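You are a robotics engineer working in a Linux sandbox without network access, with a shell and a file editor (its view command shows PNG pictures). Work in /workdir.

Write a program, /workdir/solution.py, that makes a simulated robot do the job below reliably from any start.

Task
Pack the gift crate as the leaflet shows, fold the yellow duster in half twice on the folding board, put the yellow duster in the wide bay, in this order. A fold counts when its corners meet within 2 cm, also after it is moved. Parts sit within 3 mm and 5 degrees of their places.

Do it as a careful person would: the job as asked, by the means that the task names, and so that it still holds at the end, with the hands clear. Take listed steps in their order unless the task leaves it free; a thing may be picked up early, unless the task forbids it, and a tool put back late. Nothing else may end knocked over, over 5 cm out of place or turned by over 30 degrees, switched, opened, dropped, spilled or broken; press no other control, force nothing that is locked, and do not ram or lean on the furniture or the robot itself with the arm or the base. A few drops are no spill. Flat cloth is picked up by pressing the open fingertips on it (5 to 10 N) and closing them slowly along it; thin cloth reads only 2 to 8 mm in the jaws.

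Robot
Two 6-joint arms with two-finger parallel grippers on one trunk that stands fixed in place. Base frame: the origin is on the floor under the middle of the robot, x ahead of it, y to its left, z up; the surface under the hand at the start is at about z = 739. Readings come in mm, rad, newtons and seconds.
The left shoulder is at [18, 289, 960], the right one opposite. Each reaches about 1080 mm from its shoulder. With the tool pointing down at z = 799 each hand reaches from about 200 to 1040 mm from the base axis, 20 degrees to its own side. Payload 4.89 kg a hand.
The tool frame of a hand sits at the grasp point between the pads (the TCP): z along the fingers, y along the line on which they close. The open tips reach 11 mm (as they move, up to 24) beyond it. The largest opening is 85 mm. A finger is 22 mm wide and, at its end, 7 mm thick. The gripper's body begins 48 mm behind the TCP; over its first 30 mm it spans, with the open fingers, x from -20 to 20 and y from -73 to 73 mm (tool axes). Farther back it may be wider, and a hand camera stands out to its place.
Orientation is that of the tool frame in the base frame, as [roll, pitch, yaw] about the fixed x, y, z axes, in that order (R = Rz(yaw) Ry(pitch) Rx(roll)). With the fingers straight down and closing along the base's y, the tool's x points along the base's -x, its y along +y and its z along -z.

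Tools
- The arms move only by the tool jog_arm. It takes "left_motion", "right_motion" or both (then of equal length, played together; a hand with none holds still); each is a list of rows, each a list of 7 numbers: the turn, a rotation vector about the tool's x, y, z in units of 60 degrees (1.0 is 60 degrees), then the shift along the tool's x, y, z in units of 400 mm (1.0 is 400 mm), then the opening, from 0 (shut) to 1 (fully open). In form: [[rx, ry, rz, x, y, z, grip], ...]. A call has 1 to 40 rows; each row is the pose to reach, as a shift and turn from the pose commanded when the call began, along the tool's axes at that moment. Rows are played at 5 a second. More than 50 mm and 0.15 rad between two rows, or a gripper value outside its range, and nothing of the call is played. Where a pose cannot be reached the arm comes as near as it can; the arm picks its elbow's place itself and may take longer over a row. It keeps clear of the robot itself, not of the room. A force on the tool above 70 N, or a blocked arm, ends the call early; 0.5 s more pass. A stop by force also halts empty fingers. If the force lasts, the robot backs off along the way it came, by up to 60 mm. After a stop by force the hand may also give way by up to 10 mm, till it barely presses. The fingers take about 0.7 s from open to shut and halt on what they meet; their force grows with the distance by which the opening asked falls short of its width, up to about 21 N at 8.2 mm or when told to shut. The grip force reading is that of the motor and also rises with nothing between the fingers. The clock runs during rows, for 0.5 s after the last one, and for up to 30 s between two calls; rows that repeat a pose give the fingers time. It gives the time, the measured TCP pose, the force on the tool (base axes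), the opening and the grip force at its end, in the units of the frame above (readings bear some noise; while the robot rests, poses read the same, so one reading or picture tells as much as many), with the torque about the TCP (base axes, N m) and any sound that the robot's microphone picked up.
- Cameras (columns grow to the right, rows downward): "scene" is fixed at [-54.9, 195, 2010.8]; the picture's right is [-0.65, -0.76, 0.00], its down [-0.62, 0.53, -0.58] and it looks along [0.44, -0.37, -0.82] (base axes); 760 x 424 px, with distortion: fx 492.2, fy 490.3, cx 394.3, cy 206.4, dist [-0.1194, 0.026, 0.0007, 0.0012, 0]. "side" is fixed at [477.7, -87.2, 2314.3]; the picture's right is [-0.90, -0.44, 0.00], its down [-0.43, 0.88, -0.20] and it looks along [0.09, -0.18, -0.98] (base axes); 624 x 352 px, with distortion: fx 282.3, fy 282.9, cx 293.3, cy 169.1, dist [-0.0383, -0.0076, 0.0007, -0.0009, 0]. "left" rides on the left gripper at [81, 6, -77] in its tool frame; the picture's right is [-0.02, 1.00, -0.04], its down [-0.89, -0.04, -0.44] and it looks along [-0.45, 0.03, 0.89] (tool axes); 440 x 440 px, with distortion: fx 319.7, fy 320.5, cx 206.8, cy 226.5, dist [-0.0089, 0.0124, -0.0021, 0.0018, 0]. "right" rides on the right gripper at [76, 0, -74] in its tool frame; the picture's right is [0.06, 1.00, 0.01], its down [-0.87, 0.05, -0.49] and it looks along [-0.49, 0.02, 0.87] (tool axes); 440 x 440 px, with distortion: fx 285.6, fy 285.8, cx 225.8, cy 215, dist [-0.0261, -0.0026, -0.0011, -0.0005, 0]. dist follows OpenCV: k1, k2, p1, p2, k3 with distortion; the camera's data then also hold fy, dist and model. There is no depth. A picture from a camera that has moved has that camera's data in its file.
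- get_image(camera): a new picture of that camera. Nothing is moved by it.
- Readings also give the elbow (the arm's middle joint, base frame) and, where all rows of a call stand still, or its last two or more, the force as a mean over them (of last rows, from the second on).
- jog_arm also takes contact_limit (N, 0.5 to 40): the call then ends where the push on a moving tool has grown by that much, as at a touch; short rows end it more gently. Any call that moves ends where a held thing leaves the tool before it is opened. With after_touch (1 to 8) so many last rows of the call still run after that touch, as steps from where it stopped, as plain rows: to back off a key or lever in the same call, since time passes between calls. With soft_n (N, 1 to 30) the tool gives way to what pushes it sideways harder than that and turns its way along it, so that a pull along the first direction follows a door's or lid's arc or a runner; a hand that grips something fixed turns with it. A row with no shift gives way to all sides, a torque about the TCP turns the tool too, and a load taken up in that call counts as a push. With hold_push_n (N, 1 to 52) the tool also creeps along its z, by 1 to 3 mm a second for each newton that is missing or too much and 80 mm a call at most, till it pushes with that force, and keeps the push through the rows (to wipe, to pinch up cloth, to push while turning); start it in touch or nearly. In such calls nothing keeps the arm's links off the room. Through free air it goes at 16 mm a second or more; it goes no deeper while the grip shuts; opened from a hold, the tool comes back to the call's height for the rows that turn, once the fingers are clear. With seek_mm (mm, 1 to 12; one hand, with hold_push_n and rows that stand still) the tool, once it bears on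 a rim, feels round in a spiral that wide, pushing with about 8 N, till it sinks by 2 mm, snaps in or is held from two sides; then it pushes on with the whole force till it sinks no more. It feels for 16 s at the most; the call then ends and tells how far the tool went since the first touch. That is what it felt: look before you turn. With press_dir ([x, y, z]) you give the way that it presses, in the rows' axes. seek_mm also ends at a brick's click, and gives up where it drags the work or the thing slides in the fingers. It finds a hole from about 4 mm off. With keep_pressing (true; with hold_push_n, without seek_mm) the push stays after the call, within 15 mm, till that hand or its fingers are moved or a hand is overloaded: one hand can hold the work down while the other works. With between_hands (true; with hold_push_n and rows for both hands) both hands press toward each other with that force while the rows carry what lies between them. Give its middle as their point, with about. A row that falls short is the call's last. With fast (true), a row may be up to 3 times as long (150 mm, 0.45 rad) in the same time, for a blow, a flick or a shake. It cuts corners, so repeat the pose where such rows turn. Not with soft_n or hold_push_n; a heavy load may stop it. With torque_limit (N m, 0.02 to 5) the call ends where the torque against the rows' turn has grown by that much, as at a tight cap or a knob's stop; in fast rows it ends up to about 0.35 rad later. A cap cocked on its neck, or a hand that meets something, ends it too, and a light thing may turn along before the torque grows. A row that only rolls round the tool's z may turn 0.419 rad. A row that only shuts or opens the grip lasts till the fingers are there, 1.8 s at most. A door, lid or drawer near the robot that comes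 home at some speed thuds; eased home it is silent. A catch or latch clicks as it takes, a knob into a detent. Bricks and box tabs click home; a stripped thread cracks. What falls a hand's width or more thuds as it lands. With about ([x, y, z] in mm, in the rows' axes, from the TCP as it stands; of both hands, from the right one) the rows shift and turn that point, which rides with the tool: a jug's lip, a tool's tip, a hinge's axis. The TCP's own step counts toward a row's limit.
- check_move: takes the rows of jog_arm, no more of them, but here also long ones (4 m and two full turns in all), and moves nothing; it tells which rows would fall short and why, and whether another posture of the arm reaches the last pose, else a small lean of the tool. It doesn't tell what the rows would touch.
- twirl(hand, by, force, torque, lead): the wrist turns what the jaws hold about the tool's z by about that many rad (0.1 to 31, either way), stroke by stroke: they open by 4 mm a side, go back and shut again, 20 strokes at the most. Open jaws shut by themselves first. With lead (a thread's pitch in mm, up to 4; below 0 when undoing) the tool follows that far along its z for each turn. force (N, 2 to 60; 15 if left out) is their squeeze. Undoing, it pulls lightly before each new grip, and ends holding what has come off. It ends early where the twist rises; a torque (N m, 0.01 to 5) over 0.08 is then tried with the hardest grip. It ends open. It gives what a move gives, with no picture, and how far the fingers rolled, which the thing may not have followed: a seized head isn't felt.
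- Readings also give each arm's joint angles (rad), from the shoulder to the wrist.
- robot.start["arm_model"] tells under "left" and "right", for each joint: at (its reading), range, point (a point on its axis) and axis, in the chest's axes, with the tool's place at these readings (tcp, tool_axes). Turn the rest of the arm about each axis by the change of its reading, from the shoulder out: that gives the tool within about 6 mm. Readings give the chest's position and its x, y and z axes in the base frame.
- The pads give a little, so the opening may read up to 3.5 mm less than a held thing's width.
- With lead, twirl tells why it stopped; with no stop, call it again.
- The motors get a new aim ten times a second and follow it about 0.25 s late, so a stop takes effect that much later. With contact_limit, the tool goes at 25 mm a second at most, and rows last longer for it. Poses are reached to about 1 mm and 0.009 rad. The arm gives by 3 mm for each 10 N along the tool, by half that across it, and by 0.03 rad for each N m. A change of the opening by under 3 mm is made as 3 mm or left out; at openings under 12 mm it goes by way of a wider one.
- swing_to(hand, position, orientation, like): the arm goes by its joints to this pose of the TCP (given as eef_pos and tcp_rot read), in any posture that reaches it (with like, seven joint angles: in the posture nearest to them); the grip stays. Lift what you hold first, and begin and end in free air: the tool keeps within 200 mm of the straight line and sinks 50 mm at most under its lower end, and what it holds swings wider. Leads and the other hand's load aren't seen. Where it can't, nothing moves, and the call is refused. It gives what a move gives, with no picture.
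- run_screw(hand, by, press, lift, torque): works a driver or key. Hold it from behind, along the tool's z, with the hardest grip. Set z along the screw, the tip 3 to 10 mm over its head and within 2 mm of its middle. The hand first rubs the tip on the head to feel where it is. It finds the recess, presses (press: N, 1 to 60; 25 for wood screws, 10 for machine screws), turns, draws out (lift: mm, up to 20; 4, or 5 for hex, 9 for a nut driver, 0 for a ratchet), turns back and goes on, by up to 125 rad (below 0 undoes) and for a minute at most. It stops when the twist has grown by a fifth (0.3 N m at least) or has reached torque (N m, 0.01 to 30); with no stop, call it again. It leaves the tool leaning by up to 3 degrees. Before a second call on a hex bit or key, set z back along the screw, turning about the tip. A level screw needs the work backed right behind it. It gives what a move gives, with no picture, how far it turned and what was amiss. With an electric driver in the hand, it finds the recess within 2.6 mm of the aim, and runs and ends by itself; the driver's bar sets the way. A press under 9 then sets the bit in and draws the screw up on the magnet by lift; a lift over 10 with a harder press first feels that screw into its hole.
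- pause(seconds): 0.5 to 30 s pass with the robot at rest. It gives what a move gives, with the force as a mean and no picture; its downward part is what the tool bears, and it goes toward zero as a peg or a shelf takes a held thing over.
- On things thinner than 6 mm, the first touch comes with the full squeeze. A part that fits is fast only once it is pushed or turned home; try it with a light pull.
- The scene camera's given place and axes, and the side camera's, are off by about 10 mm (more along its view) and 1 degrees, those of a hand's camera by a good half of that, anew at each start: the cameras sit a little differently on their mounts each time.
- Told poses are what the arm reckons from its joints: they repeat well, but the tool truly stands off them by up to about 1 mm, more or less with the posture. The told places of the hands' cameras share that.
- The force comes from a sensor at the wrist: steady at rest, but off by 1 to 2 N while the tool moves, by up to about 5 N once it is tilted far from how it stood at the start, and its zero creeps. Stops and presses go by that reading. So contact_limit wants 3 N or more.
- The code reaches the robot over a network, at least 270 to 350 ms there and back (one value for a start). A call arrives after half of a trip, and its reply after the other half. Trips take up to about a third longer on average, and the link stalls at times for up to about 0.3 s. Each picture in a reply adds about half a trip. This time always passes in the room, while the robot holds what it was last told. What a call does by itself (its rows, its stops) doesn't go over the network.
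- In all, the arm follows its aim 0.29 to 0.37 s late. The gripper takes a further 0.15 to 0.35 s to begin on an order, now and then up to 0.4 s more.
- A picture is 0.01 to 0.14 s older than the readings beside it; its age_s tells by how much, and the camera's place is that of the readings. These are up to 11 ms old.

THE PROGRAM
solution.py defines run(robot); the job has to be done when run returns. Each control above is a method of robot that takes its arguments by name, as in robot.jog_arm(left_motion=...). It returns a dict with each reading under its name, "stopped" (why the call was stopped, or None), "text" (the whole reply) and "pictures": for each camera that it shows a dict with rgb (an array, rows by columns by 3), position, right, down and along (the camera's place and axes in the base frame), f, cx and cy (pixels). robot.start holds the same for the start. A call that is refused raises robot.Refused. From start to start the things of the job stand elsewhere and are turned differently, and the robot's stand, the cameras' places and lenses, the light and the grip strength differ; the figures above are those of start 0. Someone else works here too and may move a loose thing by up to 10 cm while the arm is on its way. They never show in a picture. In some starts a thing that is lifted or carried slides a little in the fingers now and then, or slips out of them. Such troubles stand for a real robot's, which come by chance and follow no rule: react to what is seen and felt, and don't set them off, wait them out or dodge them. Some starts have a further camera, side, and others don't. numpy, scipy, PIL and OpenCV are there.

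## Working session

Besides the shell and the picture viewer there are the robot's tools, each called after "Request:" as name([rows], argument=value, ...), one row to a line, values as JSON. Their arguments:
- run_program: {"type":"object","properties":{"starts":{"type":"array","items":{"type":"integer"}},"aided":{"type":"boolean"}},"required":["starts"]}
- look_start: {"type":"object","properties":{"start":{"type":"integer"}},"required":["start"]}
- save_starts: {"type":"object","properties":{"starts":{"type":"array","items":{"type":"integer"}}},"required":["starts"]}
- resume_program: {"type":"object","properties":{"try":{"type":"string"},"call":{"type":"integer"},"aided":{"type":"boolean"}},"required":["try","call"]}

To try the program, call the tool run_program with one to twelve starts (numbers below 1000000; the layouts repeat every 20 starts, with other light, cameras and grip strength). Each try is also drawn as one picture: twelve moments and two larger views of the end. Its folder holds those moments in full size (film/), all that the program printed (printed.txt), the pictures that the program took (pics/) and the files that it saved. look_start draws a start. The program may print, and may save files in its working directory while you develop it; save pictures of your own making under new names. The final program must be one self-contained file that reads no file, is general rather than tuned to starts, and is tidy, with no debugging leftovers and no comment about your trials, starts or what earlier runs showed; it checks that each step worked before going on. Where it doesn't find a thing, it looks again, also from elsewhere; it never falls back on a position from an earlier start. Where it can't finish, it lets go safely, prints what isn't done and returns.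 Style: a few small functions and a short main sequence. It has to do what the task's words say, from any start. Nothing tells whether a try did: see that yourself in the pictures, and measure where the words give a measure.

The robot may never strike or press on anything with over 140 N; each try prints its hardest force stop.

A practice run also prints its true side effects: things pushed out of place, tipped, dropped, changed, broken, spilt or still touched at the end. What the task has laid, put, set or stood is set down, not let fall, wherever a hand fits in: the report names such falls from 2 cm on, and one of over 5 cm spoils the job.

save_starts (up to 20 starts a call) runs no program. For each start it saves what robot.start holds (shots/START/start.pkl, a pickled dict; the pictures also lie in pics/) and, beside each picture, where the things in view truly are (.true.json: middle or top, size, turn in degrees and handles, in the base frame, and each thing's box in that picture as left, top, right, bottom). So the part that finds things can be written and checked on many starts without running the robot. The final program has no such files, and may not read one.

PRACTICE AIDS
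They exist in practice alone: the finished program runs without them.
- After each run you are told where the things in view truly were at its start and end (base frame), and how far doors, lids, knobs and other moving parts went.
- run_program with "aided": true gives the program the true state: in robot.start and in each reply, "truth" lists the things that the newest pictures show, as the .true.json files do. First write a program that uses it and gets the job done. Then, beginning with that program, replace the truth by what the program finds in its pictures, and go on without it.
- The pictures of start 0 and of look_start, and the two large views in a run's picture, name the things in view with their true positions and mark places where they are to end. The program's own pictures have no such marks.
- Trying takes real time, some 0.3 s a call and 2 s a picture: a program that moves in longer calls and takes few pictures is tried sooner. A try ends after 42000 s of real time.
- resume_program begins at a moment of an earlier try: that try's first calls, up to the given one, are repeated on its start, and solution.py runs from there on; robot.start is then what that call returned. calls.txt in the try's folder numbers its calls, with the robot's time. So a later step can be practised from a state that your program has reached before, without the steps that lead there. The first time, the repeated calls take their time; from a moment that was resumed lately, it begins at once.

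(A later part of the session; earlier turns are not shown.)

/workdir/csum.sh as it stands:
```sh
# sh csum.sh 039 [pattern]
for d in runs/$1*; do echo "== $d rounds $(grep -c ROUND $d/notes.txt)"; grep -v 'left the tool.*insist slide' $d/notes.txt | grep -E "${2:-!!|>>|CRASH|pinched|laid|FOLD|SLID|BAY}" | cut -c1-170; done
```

Request:
run_program(starts=[42,43,48,53,47,37,46,38], aided=true)

```text
start 42: the program ran to its end; ended at 960 s after 478 calls; force stops 0; side effects: none; picture: runs/046_start42/film.png
truly, at the start (base frame, mm): long pale divider middle [713.0, 52.0, 764.0], turned -77.0 degrees; short dark divider middle [648.0, 41.0, 764.0], turned -76.0 degrees; long pale divider middle [746.0, 60.0, 764.0], turned -77.0 degrees; short dark divider middle [683.0, 36.0, 764.0], turned -77.0 degrees; name board middle [614.0, 38.0, 764.0], turned -74.0 degrees; feed bottle middle [501.0, 56.0, 783.0], turned -84.0 degrees; twine spool middle [497.0, -128.0, 771.0], turned -44.0 degrees; oil bottle middle [430.0, 38.0, 783.0], turned 61.0 degrees; seedling pot middle [576.0, -70.0, 771.0], turned -84.0 degrees; wax jar middle [527.0, -1.0, 770.0], turned 102.0 degrees; seedling pot middle [448.0, -63.0, 771.0], turned -60.0 degrees; yellow duster middle [439.0, 507.0, 761.0], its own corners [[501.0, 590.0, 759.0], [524.0, 527.0, 752.0], [342.0, 417.0, 746.0], [409.0, 580.0, 754.0]], 34% lying open; folding board top [462.0, 516.0, 745.0], turned -77.0 degrees; wide bay top [468.0, 241.0, 746.0], turned -83.0 degrees; gift crate middle [524.0, 248.0, 763.0], turned -83.0 degrees; wooden pot middle [888.0, -220.0, 1208.0], turned -74.0 degrees
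truly, at the end (base frame, mm): long pale divider middle [611.0, 259.0, 765.0], turned -82.0 degrees; short dark divider middle [611.0, 231.0, 765.0], turned 8.0 degrees; long pale divider middle [556.0, 251.0, 765.0], turned -83.0 degrees; short dark divider middle [603.0, 285.0, 765.0], turned 7.0 degrees; name board middle [388.0, 231.0, 765.0], turned 97.0 degrees; feed bottle middle [632.0, 316.0, 788.0], turned -46.0 degrees; twine spool middle [639.0, 262.0, 777.0], turned -5.0 degrees; oil bottle middle [646.0, 208.0, 788.0], turned 85.0 degrees; seedling pot middle [590.0, 202.0, 776.0], turned -172.0 degrees; wax jar middle [583.0, 255.0, 776.0], turned 81.0 degrees; seedling pot middle [577.0, 307.0, 776.0], turned -82.0 degrees; yellow duster middle [434.0, 514.0, 746.0], its own corners [[277.0, 604.0, 746.0], [529.0, 670.0, 746.0], [583.0, 418.0, 752.0], [330.0, 362.0, 746.0]], 95% lying open; folding board top [462.0, 516.0, 745.0], turned -77.0 degrees; wide bay top [469.0, 240.0, 746.0], turned -83.0 degrees; gift crate middle [525.0, 248.0, 763.0], turned -83.0 degrees; leaflet middle [842.0, 306.0, 881.0], turned -84.0 degrees

start 43: the program ran to its end; ended at 1255 s after 627 calls; force stops 0; side effects: none; picture: runs/046_start43/film.png
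truly, at the start (base frame, mm): long pale divider middle [584.0, -97.0, 767.0], turned -84.0 degrees; short dark divider middle [616.0, -94.0, 767.0], turned -84.0 degrees; long pale divider middle [712.0, -84.0, 767.0], turned -84.0 degrees; short dark divider middle [648.0, -90.0, 767.0], turned -84.0 degrees; name board middle [680.0, -87.0, 767.0], turned -84.0 degrees; feed bottle middle [511.0, -72.0, 785.0], turned -146.0 degrees; twine spool middle [452.0, -74.0, 774.0], turned -22.0 degrees; oil bottle middle [380.0, -57.0, 785.0], turned 131.0 degrees; seedling pot middle [538.0, -181.0, 773.0], turned 64.0 degrees; wax jar middle [444.0, -208.0, 773.0], turned 36.0 degrees; seedling pot middle [389.0, -124.0, 773.0], turned 104.0 degrees; yellow duster middle [515.0, 427.0, 766.0], its own corners [[591.0, 508.0, 758.0], [596.0, 433.0, 765.0], [417.0, 363.0, 749.0], [501.0, 491.0, 772.0]], 31% lying open; folding board top [493.0, 406.0, 749.0], turned -84.0 degrees; wide bay top [455.0, 139.0, 749.0], turned -94.0 degrees; wooden pot middle [819.0, -379.0, 1215.0], turned -82.0 degrees; gift crate middle [510.0, 136.0, 766.0], turned -94.0 degrees
truly, at the end (base frame, mm): long pale divider middle [539.0, 133.0, 768.0], turned -94.0 degrees; short dark divider middle [588.0, 104.0, 768.0], turned -4.0 degrees; long pale divider middle [594.0, 129.0, 768.0], turned -94.0 degrees; short dark divider middle [592.0, 155.0, 768.0], turned -4.0 degrees; name board middle [376.0, 144.0, 768.0], turned 86.0 degrees; feed bottle middle [625.0, 179.0, 791.0], turned -111.0 degrees; twine spool middle [621.0, 127.0, 779.0], turned -2.0 degrees; oil bottle middle [619.0, 75.0, 791.0], turned 149.0 degrees; seedling pot middle [563.0, 79.0, 779.0], turned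 -94.0 degrees; wax jar middle [567.0, 131.0, 778.0], turned 86.0 degrees; seedling pot middle [570.0, 183.0, 779.0], turned 176.0 degrees; yellow duster middle [499.0, 422.0, 754.0], its own corners [[643.0, 318.0, 749.0], [400.0, 281.0, 749.0], [357.0, 529.0, 749.0], [600.0, 564.0, 753.0]], 90% lying open; folding board top [493.0, 406.0, 749.0], turned -84.0 degrees; wide bay top [456.0, 139.0, 749.0], turned -94.0 degrees; gift crate middle [511.0, 135.0, 766.0], turned -94.0 degrees; leaflet middle [857.0, 157.0, 883.0], turned -76.0 degrees

start 48: the program ran to its end; ended at 1007 s after 488 calls; force stops 0; side effects: none; picture: runs/046_start48/film.png
truly, at the start (base frame, mm): long pale divider middle [783.0, 16.0, 769.0], turned -76.0 degrees; short dark divider middle [711.0, -3.0, 769.0], turned -76.0 degrees; long pale divider middle [820.0, 25.0, 769.0], turned -76.0 degrees; short dark divider middle [747.0, 6.0, 769.0], turned -76.0 degrees; name board middle [674.0, -12.0, 769.0], turned -76.0 degrees; feed bottle middle [479.0, 30.0, 790.0], turned -63.0 degrees; twine spool middle [576.0, -156.0, 777.0], turned -134.0 degrees; oil bottle middle [480.0, -63.0, 790.0], turned 17.0 degrees; seedling pot middle [633.0, -113.0, 777.0], turned -63.0 degrees; wax jar middle [512.0, -151.0, 776.0], turned -174.0 degrees; seedling pot middle [601.0, -30.0, 777.0], turned -157.0 degrees; yellow duster middle [514.0, 462.0, 762.0], its own corners [[547.0, 541.0, 748.0], [606.0, 484.0, 751.0], [427.0, 394.0, 748.0], [480.0, 523.0, 751.0]], 34% lying open; folding board top [520.0, 475.0, 747.0], turned -76.0 degrees; wide bay top [526.0, 195.0, 748.0], turned -82.0 degrees; gift crate middle [589.0, 204.0, 768.0], turned -82.0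 degrees
truly, at the end (base frame, mm): long pale divider middle [685.0, 218.0, 770.0], turned -81.0 degrees; short dark divider middle [686.0, 188.0, 770.0], turned 9.0 degrees; long pale divider middle [623.0, 209.0, 770.0], turned -81.0 degrees; short dark divider middle [676.0, 248.0, 770.0], turned 8.0 degrees; name board middle [435.0, 183.0, 770.0], turned -82.0 degrees; feed bottle middle [708.0, 283.0, 797.0], turned -40.0 degrees; twine spool middle [717.0, 223.0, 783.0], turned -94.0 degrees; oil bottle middle [726.0, 163.0, 797.0], turned 41.0 degrees; seedling pot middle [663.0, 154.0, 783.0], turned 8.0 degrees; wax jar middle [653.0, 214.0, 782.0], turned 180.0 degrees; seedling pot middle [645.0, 274.0, 783.0], turned -81.0 degrees; yellow duster middle [530.0, 471.0, 750.0], its own corners [[370.0, 564.0, 748.0], [618.0, 621.0, 748.0], [691.0, 381.0, 748.0], [439.0, 318.0, 749.0]], 96% lying open; folding board top [520.0, 475.0, 747.0], turned -76.0 degrees; wide bay top [526.0, 195.0, 748.0], turned -82.0 degrees; gift crate middle [589.0, 204.0, 768.0], turned -82.0 degrees

start 53: the program ran to its end; ended at 707 s after 371 calls; force stops 0; side effects: none; picture: runs/046_start53/film.png
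truly, at the start (base frame, mm): long pale divider middle [829.0, 63.0, 772.0], turned -77.0 degrees; short dark divider middle [761.0, 48.0, 772.0], turned -77.0 degrees; long pale divider middle [727.0, 40.0, 772.0], turned 103.0 degrees; short dark divider middle [795.0, 55.0, 772.0], turned -77.0 degrees; name board middle [863.0, 71.0, 772.0], turned 103.0 degrees; feed bottle middle [584.0, -3.0, 792.0], turned 75.0 degrees; twine spool middle [658.0, -40.0, 780.0], turned 153.0 degrees; oil bottle middle [597.0, -100.0, 792.0], turned 27.0 degrees; seedling pot middle [533.0, -33.0, 779.0], turned -76.0 degrees; wax jar middle [559.0, 80.0, 779.0], turned -110.0 degrees; seedling pot middle [660.0, 96.0, 779.0], turned 20.0 degrees; yellow duster middle [571.0, 527.0, 769.0], its own corners [[622.0, 634.0, 770.0], [665.0, 566.0, 757.0], [501.0, 420.0, 753.0], [473.0, 575.0, 753.0]], 37% lying open; folding board top [583.0, 531.0, 752.0], turned -77.0 degrees; wide bay top [562.0, 227.0, 753.0], turned -79.0 degrees; gift crate middle [621.0, 238.0, 771.0], turned -79.0 degrees
truly, at the end (base frame, mm): long pale divider middle [652.0, 244.0, 773.0], turned -79.0 degrees; short dark divider middle [710.0, 226.0, 773.0], turned 11.0 degrees; long pale divider middle [710.0, 255.0, 773.0], turned 101.0 degrees; short dark divider middle [700.0, 282.0, 773.0], turned 11.0 degrees; name board middle [477.0, 213.0, 773.0], turned 101.0 degrees; feed bottle middle [728.0, 317.0, 798.0], turned 99.0 degrees; twine spool middle [740.0, 260.0, 786.0], turned -177.0 degrees; oil bottle middle [750.0, 205.0, 798.0], turned 56.0 degrees; seedling pot middle [670.0, 306.0, 785.0], turned 10.0 degrees; wax jar middle [681.0, 249.0, 785.0], turned -145.0 degrees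; seedling pot middle [691.0, 195.0, 785.0], turned 11.0 degrees; yellow duster middle [556.0, 530.0, 753.0], its own corners [[700.0, 427.0, 753.0], [468.0, 401.0, 753.0], [408.0, 633.0, 753.0], [663.0, 678.0, 753.0]], 94% lying open; folding board top [583.0, 531.0, 752.0], turned -77.0 degrees; wide bay top [562.0, 227.0, 753.0], turned -79.0 degrees; gift crate middle [621.0, 238.0, 771.0], turned -79.0 degrees

start 47: the program ran to its end; ended at 1159 s after 634 calls; force stops 0; side effects: none; picture: runs/046_start47/film.png
truly, at the start (base frame, mm): long pale divider middle [770.0, -377.0, 766.0], turned 78.0 degrees; short dark divider middle [665.0, -366.0, 766.0], turned -102.0 degrees; long pale divider middle [699.0, -373.0, 766.0], turned 78.0 degrees; short dark divider middle [733.0, -380.0, 766.0], turned -102.0 degrees; name board middle [630.0, -359.0, 766.0], turned -102.0 degrees; feed bottle middle [655.0, -491.0, 786.0], turned 158.0 degrees; twine spool middle [542.0, -248.0, 774.0], turned -96.0 degrees; oil bottle middle [476.0, -232.0, 786.0], turned -6.0 degrees; seedling pot middle [534.0, -441.0, 774.0], turned -53.0 degrees; wax jar middle [463.0, -428.0, 773.0], turned -40.0 degrees; seedling pot middle [523.0, -338.0, 774.0], turned 73.0 degrees; yellow duster middle [725.0, 117.0, 763.0], its own corners [[823.0, 183.0, 763.0], [829.0, 118.0, 747.0], [613.0, 49.0, 747.0], [670.0, 205.0, 747.0]], 37% lying open; folding board top [702.0, 147.0, 746.0], turned -102.0 degrees; wide bay top [575.0, -99.0, 747.0], turned -103.0 degrees; gift crate middle [633.0, -112.0, 765.0], turned -103.0 degrees; wooden pot middle [774.0, -700.0, 1211.0], turned -100.0 degrees
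truly, at the end (base frame, mm): long pale divider middle [594.0, -63.0, 753.0], turned -7.0 degrees; short dark divider middle [724.0, -103.0, 773.0], turned -13.0 degrees; long pale divider middle [630.0, -117.0, 750.0], turned 34.0 degrees; short dark divider middle [713.0, -160.0, 767.0], turned -13.0 degrees; name board middle [631.0, -359.0, 766.0], turned -102.0 degrees; feed bottle middle [679.0, -290.0, 761.0], turned 157.0 degrees; twine spool middle [751.0, -139.0, 780.0], turned -82.0 degrees; oil bottle middle [739.0, -196.0, 792.0], turned -7.0 degrees; seedling pot middle [680.0, -182.0, 780.0], turned -13.0 degrees; wax jar middle [693.0, -126.0, 779.0], turned 34.0 degrees; seedling pot middle [534.0, -237.0, 762.0], turned 149.0 degrees; yellow duster middle [674.0, 158.0, 747.0], its own corners [[774.0, 3.0, 747.0], [521.0, 68.0, 747.0], [571.0, 314.0, 747.0], [825.0, 257.0, 747.0]], 97% lying open; folding board top [702.0, 147.0, 746.0], turned -102.0 degrees; wide bay top [576.0, -100.0, 747.0], turned -103.0 degrees; gift crate middle [634.0, -113.0, 765.0], turned -103.0 degrees

start 37: the program ran to its end; ended at 1127 s after 544 calls; force stops 0; side effects: none; picture: runs/046_start37/film.png
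truly, at the start (base frame, mm): long pale divider middle [770.0, -334.0, 769.0], turned -93.0 degrees; short dark divider middle [702.0, -330.0, 769.0], turned -93.0 degrees; long pale divider middle [803.0, -336.0, 769.0], turned -93.0 degrees; short dark divider middle [736.0, -337.0, 769.0], turned -91.0 degrees; name board middle [669.0, -329.0, 769.0], turned -93.0 degrees; feed bottle middle [501.0, -344.0, 788.0], turned 110.0 degrees; twine spool middle [571.0, -255.0, 776.0], turned -96.0 degrees; oil bottle middle [473.0, -214.0, 788.0], turned -116.0 degrees; seedling pot middle [623.0, -432.0, 776.0], turned -78.0 degrees; wax jar middle [467.0, -416.0, 775.0], turned -11.0 degrees; seedling pot middle [592.0, -375.0, 776.0], turned -85.0 degrees; yellow duster middle [652.0, 225.0, 766.0], its own corners [[739.0, 288.0, 762.0], [727.0, 206.0, 754.0], [546.0, 185.0, 751.0], [614.0, 319.0, 751.0]], 35% lying open; folding board top [660.0, 182.0, 750.0], turned -93.0 degrees; wide bay top [564.0, -109.0, 751.0], turned -102.0 degrees; gift crate middle [620.0, -121.0, 768.0], turned -102.0 degrees
truly, at the end (base frame, mm): long pale divider middle [707.0, -139.0, 770.0], turned -102.0 degrees; short dark divider middle [709.0, -112.0, 770.0], turned -12.0 degrees; long pale divider middle [651.0, -128.0, 770.0], turned -102.0 degrees; short dark divider middle [696.0, -166.0, 770.0], turned -12.0 degrees; name board middle [484.0, -92.0, 770.0], turned -102.0 degrees; feed bottle middle [747.0, -92.0, 794.0], turned 131.0 degrees; twine spool middle [736.0, -147.0, 782.0], turned -91.0 degrees; oil bottle middle [723.0, -200.0, 794.0], turned -125.0 degrees; seedling pot middle [668.0, -186.0, 782.0], turned 78.0 degrees; wax jar middle [679.0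, -134.0, 781.0], turned 85.0 degrees; seedling pot middle [691.0, -80.0, 782.0], turned -102.0 degrees; yellow duster middle [629.0, 195.0, 751.0], its own corners [[736.0, 46.0, 751.0], [487.0, 90.0, 748.0], [516.0, 345.0, 751.0], [771.0, 303.0, 751.0]], 96% lying open; folding board top [660.0, 182.0, 750.0], turned -93.0 degrees; wide bay top [565.0, -109.0, 751.0], turned -102.0 degrees; gift crate middle [621.0, -121.0, 768.0], turned -102.0 degrees

start 46: the program ran to its end; ended at 689 s after 354 calls; force stops 0; side effects: none; picture: runs/046_start46/film.png
truly, at the start (base frame, mm): long pale divider middle [706.0, -343.0, 772.0], turned -98.0 degrees; short dark divider middle [632.0, -332.0, 772.0], turned -98.0 degrees; long pale divider middle [742.0, -349.0, 772.0], turned -98.0 degrees; short dark divider middle [669.0, -338.0, 772.0], turned -98.0 degrees; name board middle [595.0, -327.0, 772.0], turned -98.0 degrees; feed bottle middle [498.0, -251.0, 794.0], turned -137.0 degrees; twine spool middle [408.0, -335.0, 780.0], turned 154.0 degrees; oil bottle middle [444.0, -272.0, 794.0], turned 169.0 degrees; seedling pot middle [496.0, -359.0, 780.0], turned -133.0 degrees; wax jar middle [400.0, -400.0, 779.0], turned 157.0 degrees; seedling pot middle [648.0, -462.0, 780.0], turned 82.0 degrees; yellow duster middle [616.0, 173.0, 767.0], its own corners [[714.0, 224.0, 756.0], [708.0, 145.0, 758.0], [495.0, 153.0, 751.0], [634.0, 237.0, 770.0]], 31% lying open; folding board top [641.0, 182.0, 751.0], turned -98.0 degrees; wide bay top [528.0, -111.0, 752.0], turned -99.0 degrees; gift crate middle [590.0, -121.0, 771.0], turned -99.0 degrees; leaflet middle [938.0, -232.0, 871.0], turned -105.0 degrees
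truly, at the end (base frame, mm): long pale divider middle [687.0, -135.0, 773.0], turned -98.0 degrees; short dark divider middle [679.0, -164.0, 773.0], turned -9.0 degrees; long pale divider middle [625.0, -126.0, 773.0], turned -99.0 degrees; short dark divider middle [687.0, -104.0, 773.0], turned -9.0 degrees; name board middle [459.0, -101.0, 773.0], turned -123.0 degrees; feed bottle middle [729.0, -81.0, 800.0], turned -122.0 degrees; twine spool middle [718.0, -140.0, 787.0], turned 124.0 degrees; oil bottle middle [710.0, -199.0, 800.0], turned 169.0 degrees; seedling pot middle [665.0, -70.0, 786.0], turned -99.0 degrees; wax jar middle [657.0, -130.0, 786.0], turned -127.0 degrees; seedling pot middle [648.0, -190.0, 786.0], turned 171.0 degrees; yellow duster middle [700.0, 161.0, 754.0], its own corners [[724.0, -5.0, 748.0], [610.0, 144.0, 753.0], [704.0, 345.0, 751.0], [854.0, 138.0, 746.0]], 80% lying open; folding board top [641.0, 182.0, 751.0], turned -98.0 degrees; wide bay top [529.0, -111.0, 752.0], turned -99.0 degrees; gift crate middle [592.0, -120.0, 771.0], turned -99.0 degrees

start 38: the program ran to its end; ended at 997 s after 495 calls; force stops 0; side effects: none; picture: runs/046_start38/film.png
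truly, at the start (base frame, mm): long pale divider middle [797.0, -71.0, 771.0], turned -78.0 degrees; short dark divider middle [722.0, -72.0, 771.0], turned -78.0 degrees; long pale divider middle [831.0, -49.0, 771.0], turned -78.0 degrees; short dark divider middle [758.0, -64.0, 771.0], turned -78.0 degrees; name board middle [685.0, -80.0, 771.0], turned -78.0 degrees; feed bottle middle [533.0, -170.0, 793.0], turned -108.0 degrees; twine spool middle [468.0, -50.0, 779.0], turned -133.0 degrees; oil bottle middle [562.0, -32.0, 793.0], turned 16.0 degrees; seedling pot middle [758.0, -198.0, 779.0], turned -172.0 degrees; wax jar middle [633.0, -210.0, 778.0], turned -98.0 degrees; seedling pot middle [607.0, -124.0, 779.0], turned 73.0 degrees; yellow duster middle [536.0, 347.0, 765.0], its own corners [[554.0, 463.0, 771.0], [609.0, 414.0, 754.0], [471.0, 249.0, 750.0], [509.0, 396.0, 769.0]], 32% lying open; folding board top [550.0, 412.0, 750.0], turned -78.0 degrees; wide bay top [556.0, 109.0, 751.0], turned -68.0 degrees; gift crate middle [615.0, 134.0, 770.0], turned -68.0 degrees; wooden pot middle [959.0, -333.0, 1213.0], turned -76.0 degrees
truly, at the end (base frame, mm): long pale divider middle [707.0, 172.0, 772.0], turned -68.0 degrees; short dark divider middle [715.0, 142.0, 772.0], turned 22.0 degrees; long pale divider middle [649.0, 147.0, 772.0], turned -67.0 degrees; short dark divider middle [692.0, 199.0, 772.0], turned 22.0 degrees; name board middle [472.0, 76.0, 772.0], turned 112.0 degrees; feed bottle middle [713.0, 241.0, 799.0], turned -68.0 degrees; twine spool middle [737.0, 183.0, 786.0], turned -92.0 degrees; oil bottle middle [760.0, 126.0, 799.0], turned 40.0 degrees; seedling pot middle [703.0, 102.0, 785.0], turned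 -67.0 degrees; wax jar middle [679.0, 160.0, 785.0], turned -101.0 degrees; seedling pot middle [654.0, 216.0, 785.0], turned 113.0 degrees; yellow duster middle [521.0, 414.0, 750.0], its own corners [[669.0, 307.0, 750.0], [413.0, 273.0, 750.0], [370.0, 524.0, 750.0], [624.0, 562.0, 751.0]], 96% lying open; folding board top [550.0, 412.0, 750.0], turned -78.0 degrees; wide bay top [558.0, 110.0, 751.0], turned -68.0 degrees; gift crate middle [617.0, 134.0, 770.0], turned -68.0 degrees; leaflet middle [942.0, 204.0, 878.0], turned -68.0 degrees
```

```bash
cd /workdir; sh csum.sh 046 'CRASH|FAILED|LOST|BLOCKED|PACKED|FLAT|>>'
```

```text
== runs/046_start37 rounds 1
716 FAILED the seedling pot does not go in
869 BLOCKED (1.3 -0.4 4.6 y0 t11)
1013 PACKED
1127 FLAT True
== runs/046_start38 rounds 2
681 BLOCKED (0.4 0.0 0.6 y-0 t15)
860 PACKED
997 FLAT True
== runs/046_start42 rounds 5
577 BLOCKED (-0.2 -0.2 1.5 y0 t13)
663 PACKED
959 FLAT True
== runs/046_start43 rounds 1
290 LOST
506 LOST
850 FAILED the seedling pot does not go in
995 BLOCKED (0.3 0.5 -9.9 y-0 t0)
1141 PACKED
1254 FLAT True
== runs/046_start46 rounds 0
577 BLOCKED (-0.5 -0.1 -7.1 y-1 t0)
583 >> heard: thud
624 FAILED the name board is not to be found
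624 PACKED
688 CRASH [('run', 1568), ('spread', 1404), ('quarter_turn', 1383), ('pull', 1368), ('slide', 1361), ('see_duster', 1538), ('see_duster', 1244), ('__init__', 1201)] Faile
== runs/046_start47 rounds 1
142 BLOCKED (0.1 0.6 -4.6 y-0 t0)
186 >> heard: thud
186 LOST
216 FAILED the long divider is not to be found
261 BLOCKED (-0.2 1.1 2.0 y-0 t17)
386 FAILED the long divider does not go in
670 FAILED the short divider does not go in
808 >> heard: thud
808 LOST
864 FAILED the feed bottle is not to be found
915 >> heard: thud
915 LOST
972 FAILED the seedling pot is not to be found
1049 FAILED no hand gets at the name board
1049 PACKED
1158 FLAT True
== runs/046_start48 rounds 5
674 PACKED
1007 FLAT True
== runs/046_start53 rounds 2
567 PACKED
706 FLAT True
```

```bash
cd /workdir; python3 psum.py 046 16 | cut -c1-330
```

```text
046_start37  loR0.9h-0.1 loR0.9h0.0 shR0.5h-0.2 shR0.8h0.2 twR0.4 feR0.3 oiR0.8 seR1.1 seR0.8 seR0.8 seR2.4 seR1.8 seR3.3 seR1.4 waR0.5 naR~39,~19, naR~39,0.7h0.3t=1013 | min crate 0.00 part 0.46
      seedling: 517 confirm 0.46 0.62 [ 3.9 -3.2  0. ] (-4.4 3.1 0.5 y3 t0)
      seedling: 557 confirm 0.50 0.69 [-6.7 -2.3 -0. ] (6.8 3.0 0.3 y4 t0)
      seedling: 588 down -4.4 (-0.3 -0.3 6.7 y0 t2)
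      seedling: 597 confirm 0.53 0.71 [1.4 6.5 0. ] (-3.5 -7.3 0.3 y0 t0)
      seedling: 637 confirm 0.48 0.75 [ 2.8 -2.8  0. ] (-4.0 2.6 0.4 y-2 t0)
      seedling: 668 down -3.9 (1.6 -0.2 6.2 y0 t3)
      seedling: 677 confirm 0.55 0.74 [-0.8 -7.   0. ] (4.0 7.0 0.3 y0 t0)
      seedling: 716 confirm 0.50 0.56 [-3.9 -4.9  0. ] (3.7 3.8 0.3 y-3 t0)
      716 FAILED the seedling pot does not go in
      797 REFOUND crate (0.2 -0.5 -0.5 y0 t0)
      814 REFOUND crate (0.4 -0.3 -0.5 y0 t0)
      830 REFOUND crate (0.5 -0.4 -0.4 y0 t0)
      869 BLOCKED (1.3 -0.4 4.6 y0 t11)
      928 REFOUND crate (0.7 -0.3 -0.3 y0 t0)
      944 REFOUND crate (0.7 -0.2 -0.3 y0 t0)
      960 REFOUND crate (0.6 -0.3 -0.3 y0 t0)
046_start38  loL0.4h0.4 loL~44,0.9h0.5 shL1.1h0.6 shL1.3h-0.2 twL1.2 feL0.9 oiL0.9 seL1.2 seL2.5 waL1.9 naL~44,~24, naL~43,~42,2.0h0.4t=860 | min crate 0.00 part 0.35
      feed: 376 confirm 0.35 0.41 [-3.7  5.9 -0. ] (3.7 -6.3 0.4 y-0 t0)
      seedling: 483 confirm 0.50 0.55 [ 0.1 -3.8 -0. ] (-0.1 3.1 -0.0 y2 t0)
      seedling: 508 down 1.6 (-0.5 0.8 -0.1 y1 t3)
      582 REFOUND crate (-1.3 0.1 -0.1 y-0 t0)
      594 REFOUND crate (-1.2 0.0 -0.1 y-0 t0)
      606 REFOUND crate (-1.2 -0.1 -0.1 y-0 t0)
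      618 REFOUND crate (-1.0 -0.0 -0.1 y-0 t0)
      630 REFOUND crate (-1.1 0.0 -0.1 y-0 t0)
      642 REFOUND crate (-1.0 -0.1 -0.1 y-0 t0)
      681 BLOCKED (0.4 0.0 0.6 y-0 t15)
      736 REFOUND crate (-0.2 -0.5 -0.1 y-0 t0)
      748 REFOUND crate (-0.2 -0.5 -0.1 y-0 t0)
      760 REFOUND crate (-0.3 -0.5 -0.1 y-0 t0)
      772 REFOUND crate (-0.2 -0.4 -0.1 y-0 t0)
      784 REFOUND crate (-0.3 -0.5 -0.1 y-0 t0)
      796 REFOUND crate (-0.2 -0.4 -0.1 y-0 t0)
046_start42  loL0.4h0.0 loL1.3h-0.2 shL0.2h0.2 shL0.5h0.2 twL0.9 feL0.6 oiL0.7 seL1.7 seL1.1 waL0.6 naL~39,~23, naL~38,0.8h-0.3t=663 | min crate 0.66 part 0.55
      577 BLOCKED (-0.2 -0.2 1.5 y0 t13)
046_start43  loR0.8h0.1 loR1.4h0.5 shL0.6h0.8 shL shL~39,~4,0.8h0.5 twL1.0 feL1.0 oiL1.3 seL seR seR seR1.1 seR0.8 seR0.8 seR2.3 seR0.8 seR0.4 seR0.8 waR0.3 naL~48,~11, naL~40,1.6h0.8t=1141 | min crate 0.00 part -0.41
      290 !! left stopped in row 4 (left hand): the held thing left the tool; the commanded pose is now the measured one [   0
      290 LOST
      308 spot short divider 0.49
      short: 352 down 4.5 (-1.4 -0.3 -0.1 y-0 t4)
      502 !! left stopped in row 3 (left hand): the held thing left the tool; the commanded pose is now the measured one [-0.1
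      506 LOST
      533 spot seedling pot 0.73
      seedling: 559 confirm -0.41 0.00 [ 6.9 -7.5 -0. ] (60.5 -11.1 0.8 y4 t0)
      576 spot seedling pot 0.7
      seedling: 654 confirm 0.54 0.58 [-3.3  2.9  0. ] (3.7 -4.0 1.5 y-3 t0)
      seedling: 694 confirm 0.55 0.60 [ 3.3  4.5 -0. ] (-3.5 -4.2 1.4 y-2 t0)
      seedling: 724 down -3.4 (-0.2 1.8 6.6 y0 t3)
      seedling: 772 confirm 0.55 0.54 [-3.  -2.8  0. ] (4.2 3.2 1.2 y-1 t0)
      seedling: 811 confirm 0.54 0.60 [-3.9  2.9 -0. ] (3.4 -4.1 1.1 y-2 t0)
      seedling: 850 confirm 0.58 0.50 [ 3.2  3.3 -0. ] (-4.2 -3.9 1.1 y1 t0)
      850 FAILED the seedling pot does not go in
046_start46  loR0.8h0.3 loR1.3h0.7 shR0.9h0.8 shR0.9h0.9 twR0.6 feR1.6 oiR0.9 seR0.9 seR1.0 waR1.1 naR~46,~6, naRt=624 | min crate 0.77 part -0.38
      577 BLOCKED (-0.5 -0.1 -7.1 y-1 t0)
      583 !! right stopped in row 10 (right hand): the held thing left the tool; the commanded pose is now the measured one [-
      583 >> heard: thud
      name: 603 confirm -0.19 0.07 [-5.1 -9.7  0. ] (-59.7 10.5 -1.1 y-26 t0)
      611 spot name board -0.38
      616 spot name board -0.33
      624 spot name board -0.35
      624 FAILED the name board is not to be found
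046_start47  loR~5, loR loR~39,~25, loR loR loR loR loR shR~4,1.0/z6/t5h3.8 shR~4,0.5/z6/t5h4.6 shR~4,0.4/z6/t5h4.7 shR~4,0.3/z6/t5h4.6 shR~44,~5,1.0/z6/t5h5.1 shR~4,1.6/z6/t5h4.4 shR1.2h1.5 twR2.5 twR0.9 feR oiR0.8 seR seR1.0 waR0.9t=1049 | min crate 0.69 part 0.06
      142 BLOCKED (0.1 0.6 -4.6 y-0 t0)
      long: 172 confirm 0.73 0.41 [ 3.1 -0.8 -0. ] (-2.7 0.3 -0.0 y-0 t0)
      186 !! right stopped in row 14 (right hand): the held thing left the tool; the commanded pose is now the measured one [-
      186 >> heard: thud
      186 LOST
      200 spot long divider 0.33
      208 spot long divider 0.32
      216 spot long divider 0.36
      216 FAILED the long divider is not to be found
      261 BLOCKED (-0.2 1.1 2.0 y-0 t17)
      long: 292 confirm 0.25 0.20 [-6.6  9.1 -0. ] (25.7 26.4 -13.8 y4 t92)
      long: 292 confirm 0.24 0.29 [3.8 5.  0. ] (22.9 20.4 -13.8 y2 t92)
      long: 311 confirm 0.38 0.43 [-0.4  1.8 -0. ] (23.7 17.9 -13.8 y0 t92)
      long: 311 confirm 0.27 0.07 [9.9 0.9 0. ] (15.2 15.8 -13.8 y-5 t92)
      long: 331 confirm 0.39 0.37 [-8.  -0.8 -0. ] (21.7 18.5 -13.8 y0 t92)
      long: 331 confirm 0.29 0.17 [ 9.4  0.9 -0. ] (12.8 17.2 -13.8 y-1 t92)
046_start48  loL0.1h0.3 loL0.4h0.4 shL0.5h0.9 shL1.0h0.8 twL0.5 feL0.5 oiL0.5 seL0.3 seL0.9 waL0.8 naL~42,1.9h0.3t=674 | min crate 0.00 part 0.48
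      twine: 331 confirm 0.61 0.64 [-0.8  1.6  0. ] (0.9 -2.3 -0.1 y0 t0)
      seedling: 486 confirm 0.48 0.61 [ 0.4 -3.6 -0. ] (-0.8 3.3 0.3 y-0 t0)
      589 REFOUND crate (0.4 -0.4 -0.1 y-0 t0)
      605 REFOUND crate (0.3 -0.4 0.0 y-0 t0)
      621 REFOUND crate (0.3 -0.5 -0.0 y-0 t0)
046_start53  loL1.1h1.8 loL0.9h1.7 shL0.8h1.6 shL0.5h2.2 twL1.1 feL0.9 oiL0.2 seL0.5 seL1.6 waL1.4 naL2.6h1.7t=567 | min crate 0.70 part 0.54
```

```bash
cd /workdir
sed -n 1,213p src/d_things.py
```

```text
# ---------------------------------------------------------------- the crate and its parts

def merge(samples):
    """The mean of several pictures' values, each where it has a clear view."""
    total = sum(values * clear[..., None] for values, clear in samples)
    return total / np.maximum(sum(clear for _, clear in samples), 1)[..., None]


def shade(tone):
    """Brightness, red and blue."""
    return np.concatenate([tone[..., 1:2], chroma(tone)], -1)


def from_above(pictures, points):
    """Per point of a level grid: the way its edges run, as a vector of twice their angle, and its shade."""
    samples = []
    for picture in pictures:
        tone, clear = picture.sample(points)
        dx, dy = np.gradient(cv2.GaussianBlur(tone, (0, 0), 0.8), axis=(0, 1))
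        xx, yy, xy = (dx * dx).sum(-1), (dy * dy).sum(-1), (dx * dy).sum(-1)
        run = np.stack([yy - xx, -2 * xy], -1) / (xx + yy + 0.004)[..., None]
        samples.append((np.concatenate([run, shade(tone - picture.owner.grey)], -1), clear))
    return np.float32(merge(samples))


def gather(image, cells, weights=1.0):
    """Per cell of the image: the weighted mean of the cells at these offsets from it."""
    cells = np.round(cells).astype(int)
    reach = np.abs(cells).max(0)
    kernel = np.zeros(2 * reach + 1, np.float32)
    np.add.at(kernel, tuple((cells + reach).T), weights / len(cells))
    return cv2.filter2D(image, -1, kernel, borderType=cv2.BORDER_CONSTANT)


def ring(radius, z, count=24):
    return np.array([radius * heading(angle) + z * UP for angle in np.arange(count) * 2 * np.pi / count])


class Thing:
    """An upright thing. Its measures hold for scale 1, in a frame under the middle of its foot.

    Each kind gives rims (its level outlines), patches (points, their shade, and the leeway of that),
    blocks (the arguments of Boxes; so many of them are hollow) and edges(eye). A part also gives its height,
    the lowest point that fingertips may reach on it, its width there, and the turns in degrees at which it can be gripped and at which it fits.
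    """
    pose, scale, patches, hollow = None, 1.0, (), 0

    def solids(self, pose=None):
        return [Box(pose or self.pose, *(self.scale * np.array(v) for v in block)) for block in self.blocks]

    def spot(self, pictures, area, half_size, yaws, scales=None, cell=1.0, taken=()):
        """Look for the best match round the origin of the frame that it would stand on. Returns how good it is."""
        margin = 1.15 * np.linalg.norm(self.rims[0][..., :2], axis=-1).max() + 8
        grid = sheet(*(np.arange(-half - margin, half + margin, cell) for half in half_size))
        heights = {points[..., 2].max() for points in self.rims + [patch[0] for patch in self.patches]}
        layers = {z: from_above(pictures, area(grid + self.scale * z * UP)) for z in heights}
        free = (np.abs(grid[..., :2]) <= half_size).all(-1)
        for box in taken:
            free &= box.distance(area(grid + 20 * UP)) > 8
        best = -np.inf
        for yaw, scale in itertools.product(yaws, [self.scale] if scales is None else scales):
            to_cells = turn(UP * yaw * DEG)[:2].T * scale / cell
            score = np.where(free, 0.0, -9.0)
            for rim in self.rims:
                middles, angle = rim.mean(1) @ to_cells, 2 * bearing(((rim[:, 1] - rim[:, 0]) @ to_cells).T)
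                for k, weights in enumerate((np.cos(angle), np.sin(angle))):
                    score = score + gather(layers[rim[0, 0, 2]][..., k], middles, weights) / len(self.rims)
            for points, colour, leeway in self.patches:
                miss = (gather(layers[points[0, 2]][..., 2:], points @ to_cells) - colour) / leeway
                score = score - 0.05 * np.minimum((miss ** 2).sum(-1), 12)
            if score.max() > best:
                best, self.scale = score.max(), scale
                self.pose = area @ level(grid.reshape(-1, 3)[score.argmax()], yaw * DEG)
        return best

    def fit(self, pictures, others=(), lift=1e-4, growth=1e-6):
        """Refine the pose by the edges in the pictures. Returns the share of them that was found."""
        def edges(x, picture):
            return (self.pose @ level(x[:3], x[3]))((self.scale + x[4]) * shapes[picture])

        shapes = {picture: self.edges(self.pose.local(picture.pose.p) / self.scale) for picture in pictures}
        solids = self.solids()[self.hollow:] + [box for other in others for box in other.solids()]
        x, share = fit_edges(pictures, edges, [3, 3, lift, 0.05, growth], (6, 4, 3, 2), solids)
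        self.pose, self.scale = self.pose @ level(x[:3], x[3]), self.scale + x[4]
        return share


class Crate(Thing):
    """Its x runs from the open front to the back wall."""
    name = "gift crate"
    LENGTH, WIDTH, WALL, RIM, FLOOR = 151.0, 87.9, 7.35, 46.5, 5.5
    SIDE_GROOVES, BACK_GROOVES, GROOVE = (88.3, 30.7, -141.5), (27.8, -27.8), 3.25

    def __init__(self):
        x, y = self.LENGTH, self.WIDTH
        back, side = x - self.WALL, y - self.WALL
        self.outer = np.array([[-x, y, 0], [x, y, 0], [x, -y, 0], [-x, -y, 0]])
        self.inner = np.array([[-x, -side, 0], [back, -side, 0], [back, side, 0], [-x, side, 0]])
        self.tops = []
        self.add_top(np.vstack([self.outer, self.inner]) + self.RIM * UP)
        self.blocks = [([-x, side, 0], [x, y, self.RIM]), ([-x, -y, 0], [x, -side, self.RIM]),
                       ([back, -y, 0], [x, y, self.RIM]), ([-x, -y, 0], [x, y, self.FLOOR])]
        lips = [-self.GROOVE, self.GROOVE]
        self.lips = np.vstack([lattice(np.add.outer(self.SIDE_GROOVES, lips).flat, [-side, side], [0]),
                               lattice([back], np.add.outer(self.BACK_GROOVES, lips).flat, [0])])

    def add_top(self, outline):
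        """Count the top of a wall or of a fitted board among the lines that the crate is known by."""
        self.tops.append(outline)
        self.rims = [np.vstack([pieces(top, 2, closed=True) for top in self.tops])]

    def edges(self, eye):
        sill = self.inner[[0, 3]] + self.FLOOR * UP * (eye[0] > -self.LENGTH)
        grooves = [pieces([lip + 10 * UP, lip + self.RIM * UP], 9) for lip in self.lips]
        return np.vstack([*(pieces(top, closed=True) for top in self.tops), pieces(sill), *grooves])

    def bulk(self):
        reach = self.scale * np.array([self.LENGTH + 7, self.WIDTH + 7, self.RIM + 4])
        return Box(self.pose, reach * [-1, -1, 0], reach)

    def bay(self):
        """The frame on the floor in the middle of the wide bay."""
        return self.pose @ Pose(self.scale * np.array([np.mean(self.SIDE_GROOVES[1:]), 0, self.FLOOR]))


class Slat(Thing):
    """A divider or the name board, standing on its edge along its x. Slots open downward."""
    height, width = 39.0, 5.25

    def __init__(self, name, length, colour, leeway, slots=()):
        self.name, self.slots = name, slots
        self.turns, self.grip_turns = (0,) if slots else (0, 180), (0, 180)
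        self.hold = [31.5 if slots else 0, 0, 12.5]
        self.top = rectangle(length / 2, self.width / 2, self.height)
        outline = pieces(self.top, 1, closed=True)
        self.rims = [outline, outline, np.vstack([pieces(self.top[[0, 3]], 1), pieces(self.top[[1, 2]], 1)])]
        self.patches = [(lattice(np.arange(-length / 2, length / 2), [0], [self.height]), colour, leeway)]
        self.blocks = [(self.top[2] * [1, 1, 0], self.top[0])]

    def edges(self, eye):
        uprights = [pieces([corner, corner - 30 * UP], 6) for corner in self.top]
        return np.vstack([pieces(self.top, closed=True), *uprights])

    def slot_contrast(self, pictures, others):
        """How much more its face shows slots where they should be than where they would be if it were turned round."""
        samples = []
        for picture in pictures:
            eye = unit(self.pose.local(picture.pose.p))[1]
            xs = np.add.outer(np.outer([1, -1], self.slots), [-5.5, 0, 5.5]).ravel()
            points = self.pose(self.scale * lattice(xs, [np.sign(eye) * 3], range(9, 18))).reshape(len(xs), -1, 3)
            tone, clear = picture.sample(points)
            for box in (box for other in others for box in other.solids()):
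                clear &= ~box.hides(points, picture.pose.p)
            samples.append((tone - picture.owner.grey, clear & (abs(eye) > 0.3)))
        beside, at, beyond_it = np.moveaxis(shade(merge(samples)).mean(1).reshape(2, -1, 3, 3), 2, 0)
        depth = ((at - beside) * (at - beyond_it)).sum((1, 2))
        return depth[0] - depth[1]


class Round(Thing):
    """A bottle, spool or jar, as drums (radius, from, to) stacked from the top down."""
    turns = grip_turns = range(0, 360, 15)

    def __init__(self, name, drums, patches):
        self.name, self.drums, self.patches = name, drums, patches
        radius, _, self.height = drums[0]
        self.width, self.hold = 2 * radius, [0, 0, max(self.height - 20, 43.5)]
        self.rims = [pieces(ring(radius, self.height), 1, closed=True)]
        self.blocks = [([-r, -r, low], [r, r, high], r) for r, low, high in drums]

    def edges(self, eye):
        lines = [pieces(ring(self.width / 2, self.height), closed=True)]
        for (radius, low, high), side in itertools.product(self.drums, (1, -1)):
            flank = radius * heading(bearing(eye) + side * np.arccos(radius / max(np.hypot(*eye[:2]), radius)))
            lines.append(pieces([flank + low * UP, flank + high * UP], 8))
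        return np.vstack(lines)


class Pot(Thing):
    """A square pot that narrows toward its foot; its corners stand a little above its rim."""
    name = "seedling pot"
    turns = grip_turns = range(0, 360, 90)
    hollow = 1
    height, width, hold = 62.0, 43.5, [0, 0, 43.5]
    rims = [pieces(rectangle(half, half, 57.5), 1, closed=True) for half in (21.6, 18.2)]
    patches = [(ring(9, 57.5), [-0.72, 0.15, -0.15], [0.4, 0.08, 0.12])]
    blocks = [([-22, -22, 45], [22, 22, 62]), ([-17, -17, 0], [17, 17, 45])]

    def edges(self, eye):
        rim = [pieces([[half, -12, 57.5], [half, 12, 57.5]], 6) for half in (21.6, 18.2)]
        side = np.vstack(rim + [pieces([[17.5, 17.5, 5], [21.4, 21.4, 55]], 10)])
        return np.vstack([level([0, 0, 0], angle * DEG)(side) for angle in self.turns])


def kit():
    """The parts in the leaflet's order, each with its place in the crate: x, y and turn in degrees."""
    long = ("long divider", 165, [0.22, 0.06, -0.08], [0.35, 0.07, 0.12])
    short = ("short divider", 123, [-0.24, 0.21, -0.2], [0.35, 0.09, 0.15], (-53.7, 3.8))
    bottle = [(11.05, 70, 86.8), (18.3, 0, 55)]
    feed = [(ring(6, 86.8), [0.65, 0, 0.05], [0.35, 0.08, 0.15]), (ring(16, 57), [-0.2, -0.3, -0.1], [0.6, 0.2, 0.2])]
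    oil = [(ring(6, 86.8), [-0.43, 0, 0.08], [0.4, 0.08, 0.13]), (ring(16, 57), [-0.7, 0.25, -0.15], [0.4, 0.15, 0.2])]
    spool = [(ring(14, 62.6), [0.32, 0.17, -0.26], [0.35, 0.09, 0.16])]
    wax = [(ring(14, 60.7), [0.38, 0.19, -0.85], [0.35, 0.12, 0.3])]
    return {Slat(*long): (88.3, 0, 90), Slat(*long): (30.7, 0, 90),
            Slat(*short): (84.4, 27.8, 0), Slat(*short): (84.4, -27.8, 0),
            Round("twine spool", [(20.75, 0, 62.6)], spool): (117.3, 0, 0),
            Round("feed bottle", bottle, feed): (117.3, 55.5, 0),
            Round("oil bottle", bottle, oil): (117.3, -55.5, 0),
            Pot(): (59.5, 55.5, 0), Pot(): (59.5, -55.5, 0),
            Round("wax jar", [(21.65, 0, 60.7)], wax): (59.5, 0, 0),
            Slat("name board", 165, [-0.6, 0.72, 0], [0.35, 0.2, 0.3]): (-141.5, 0, 90)}
```

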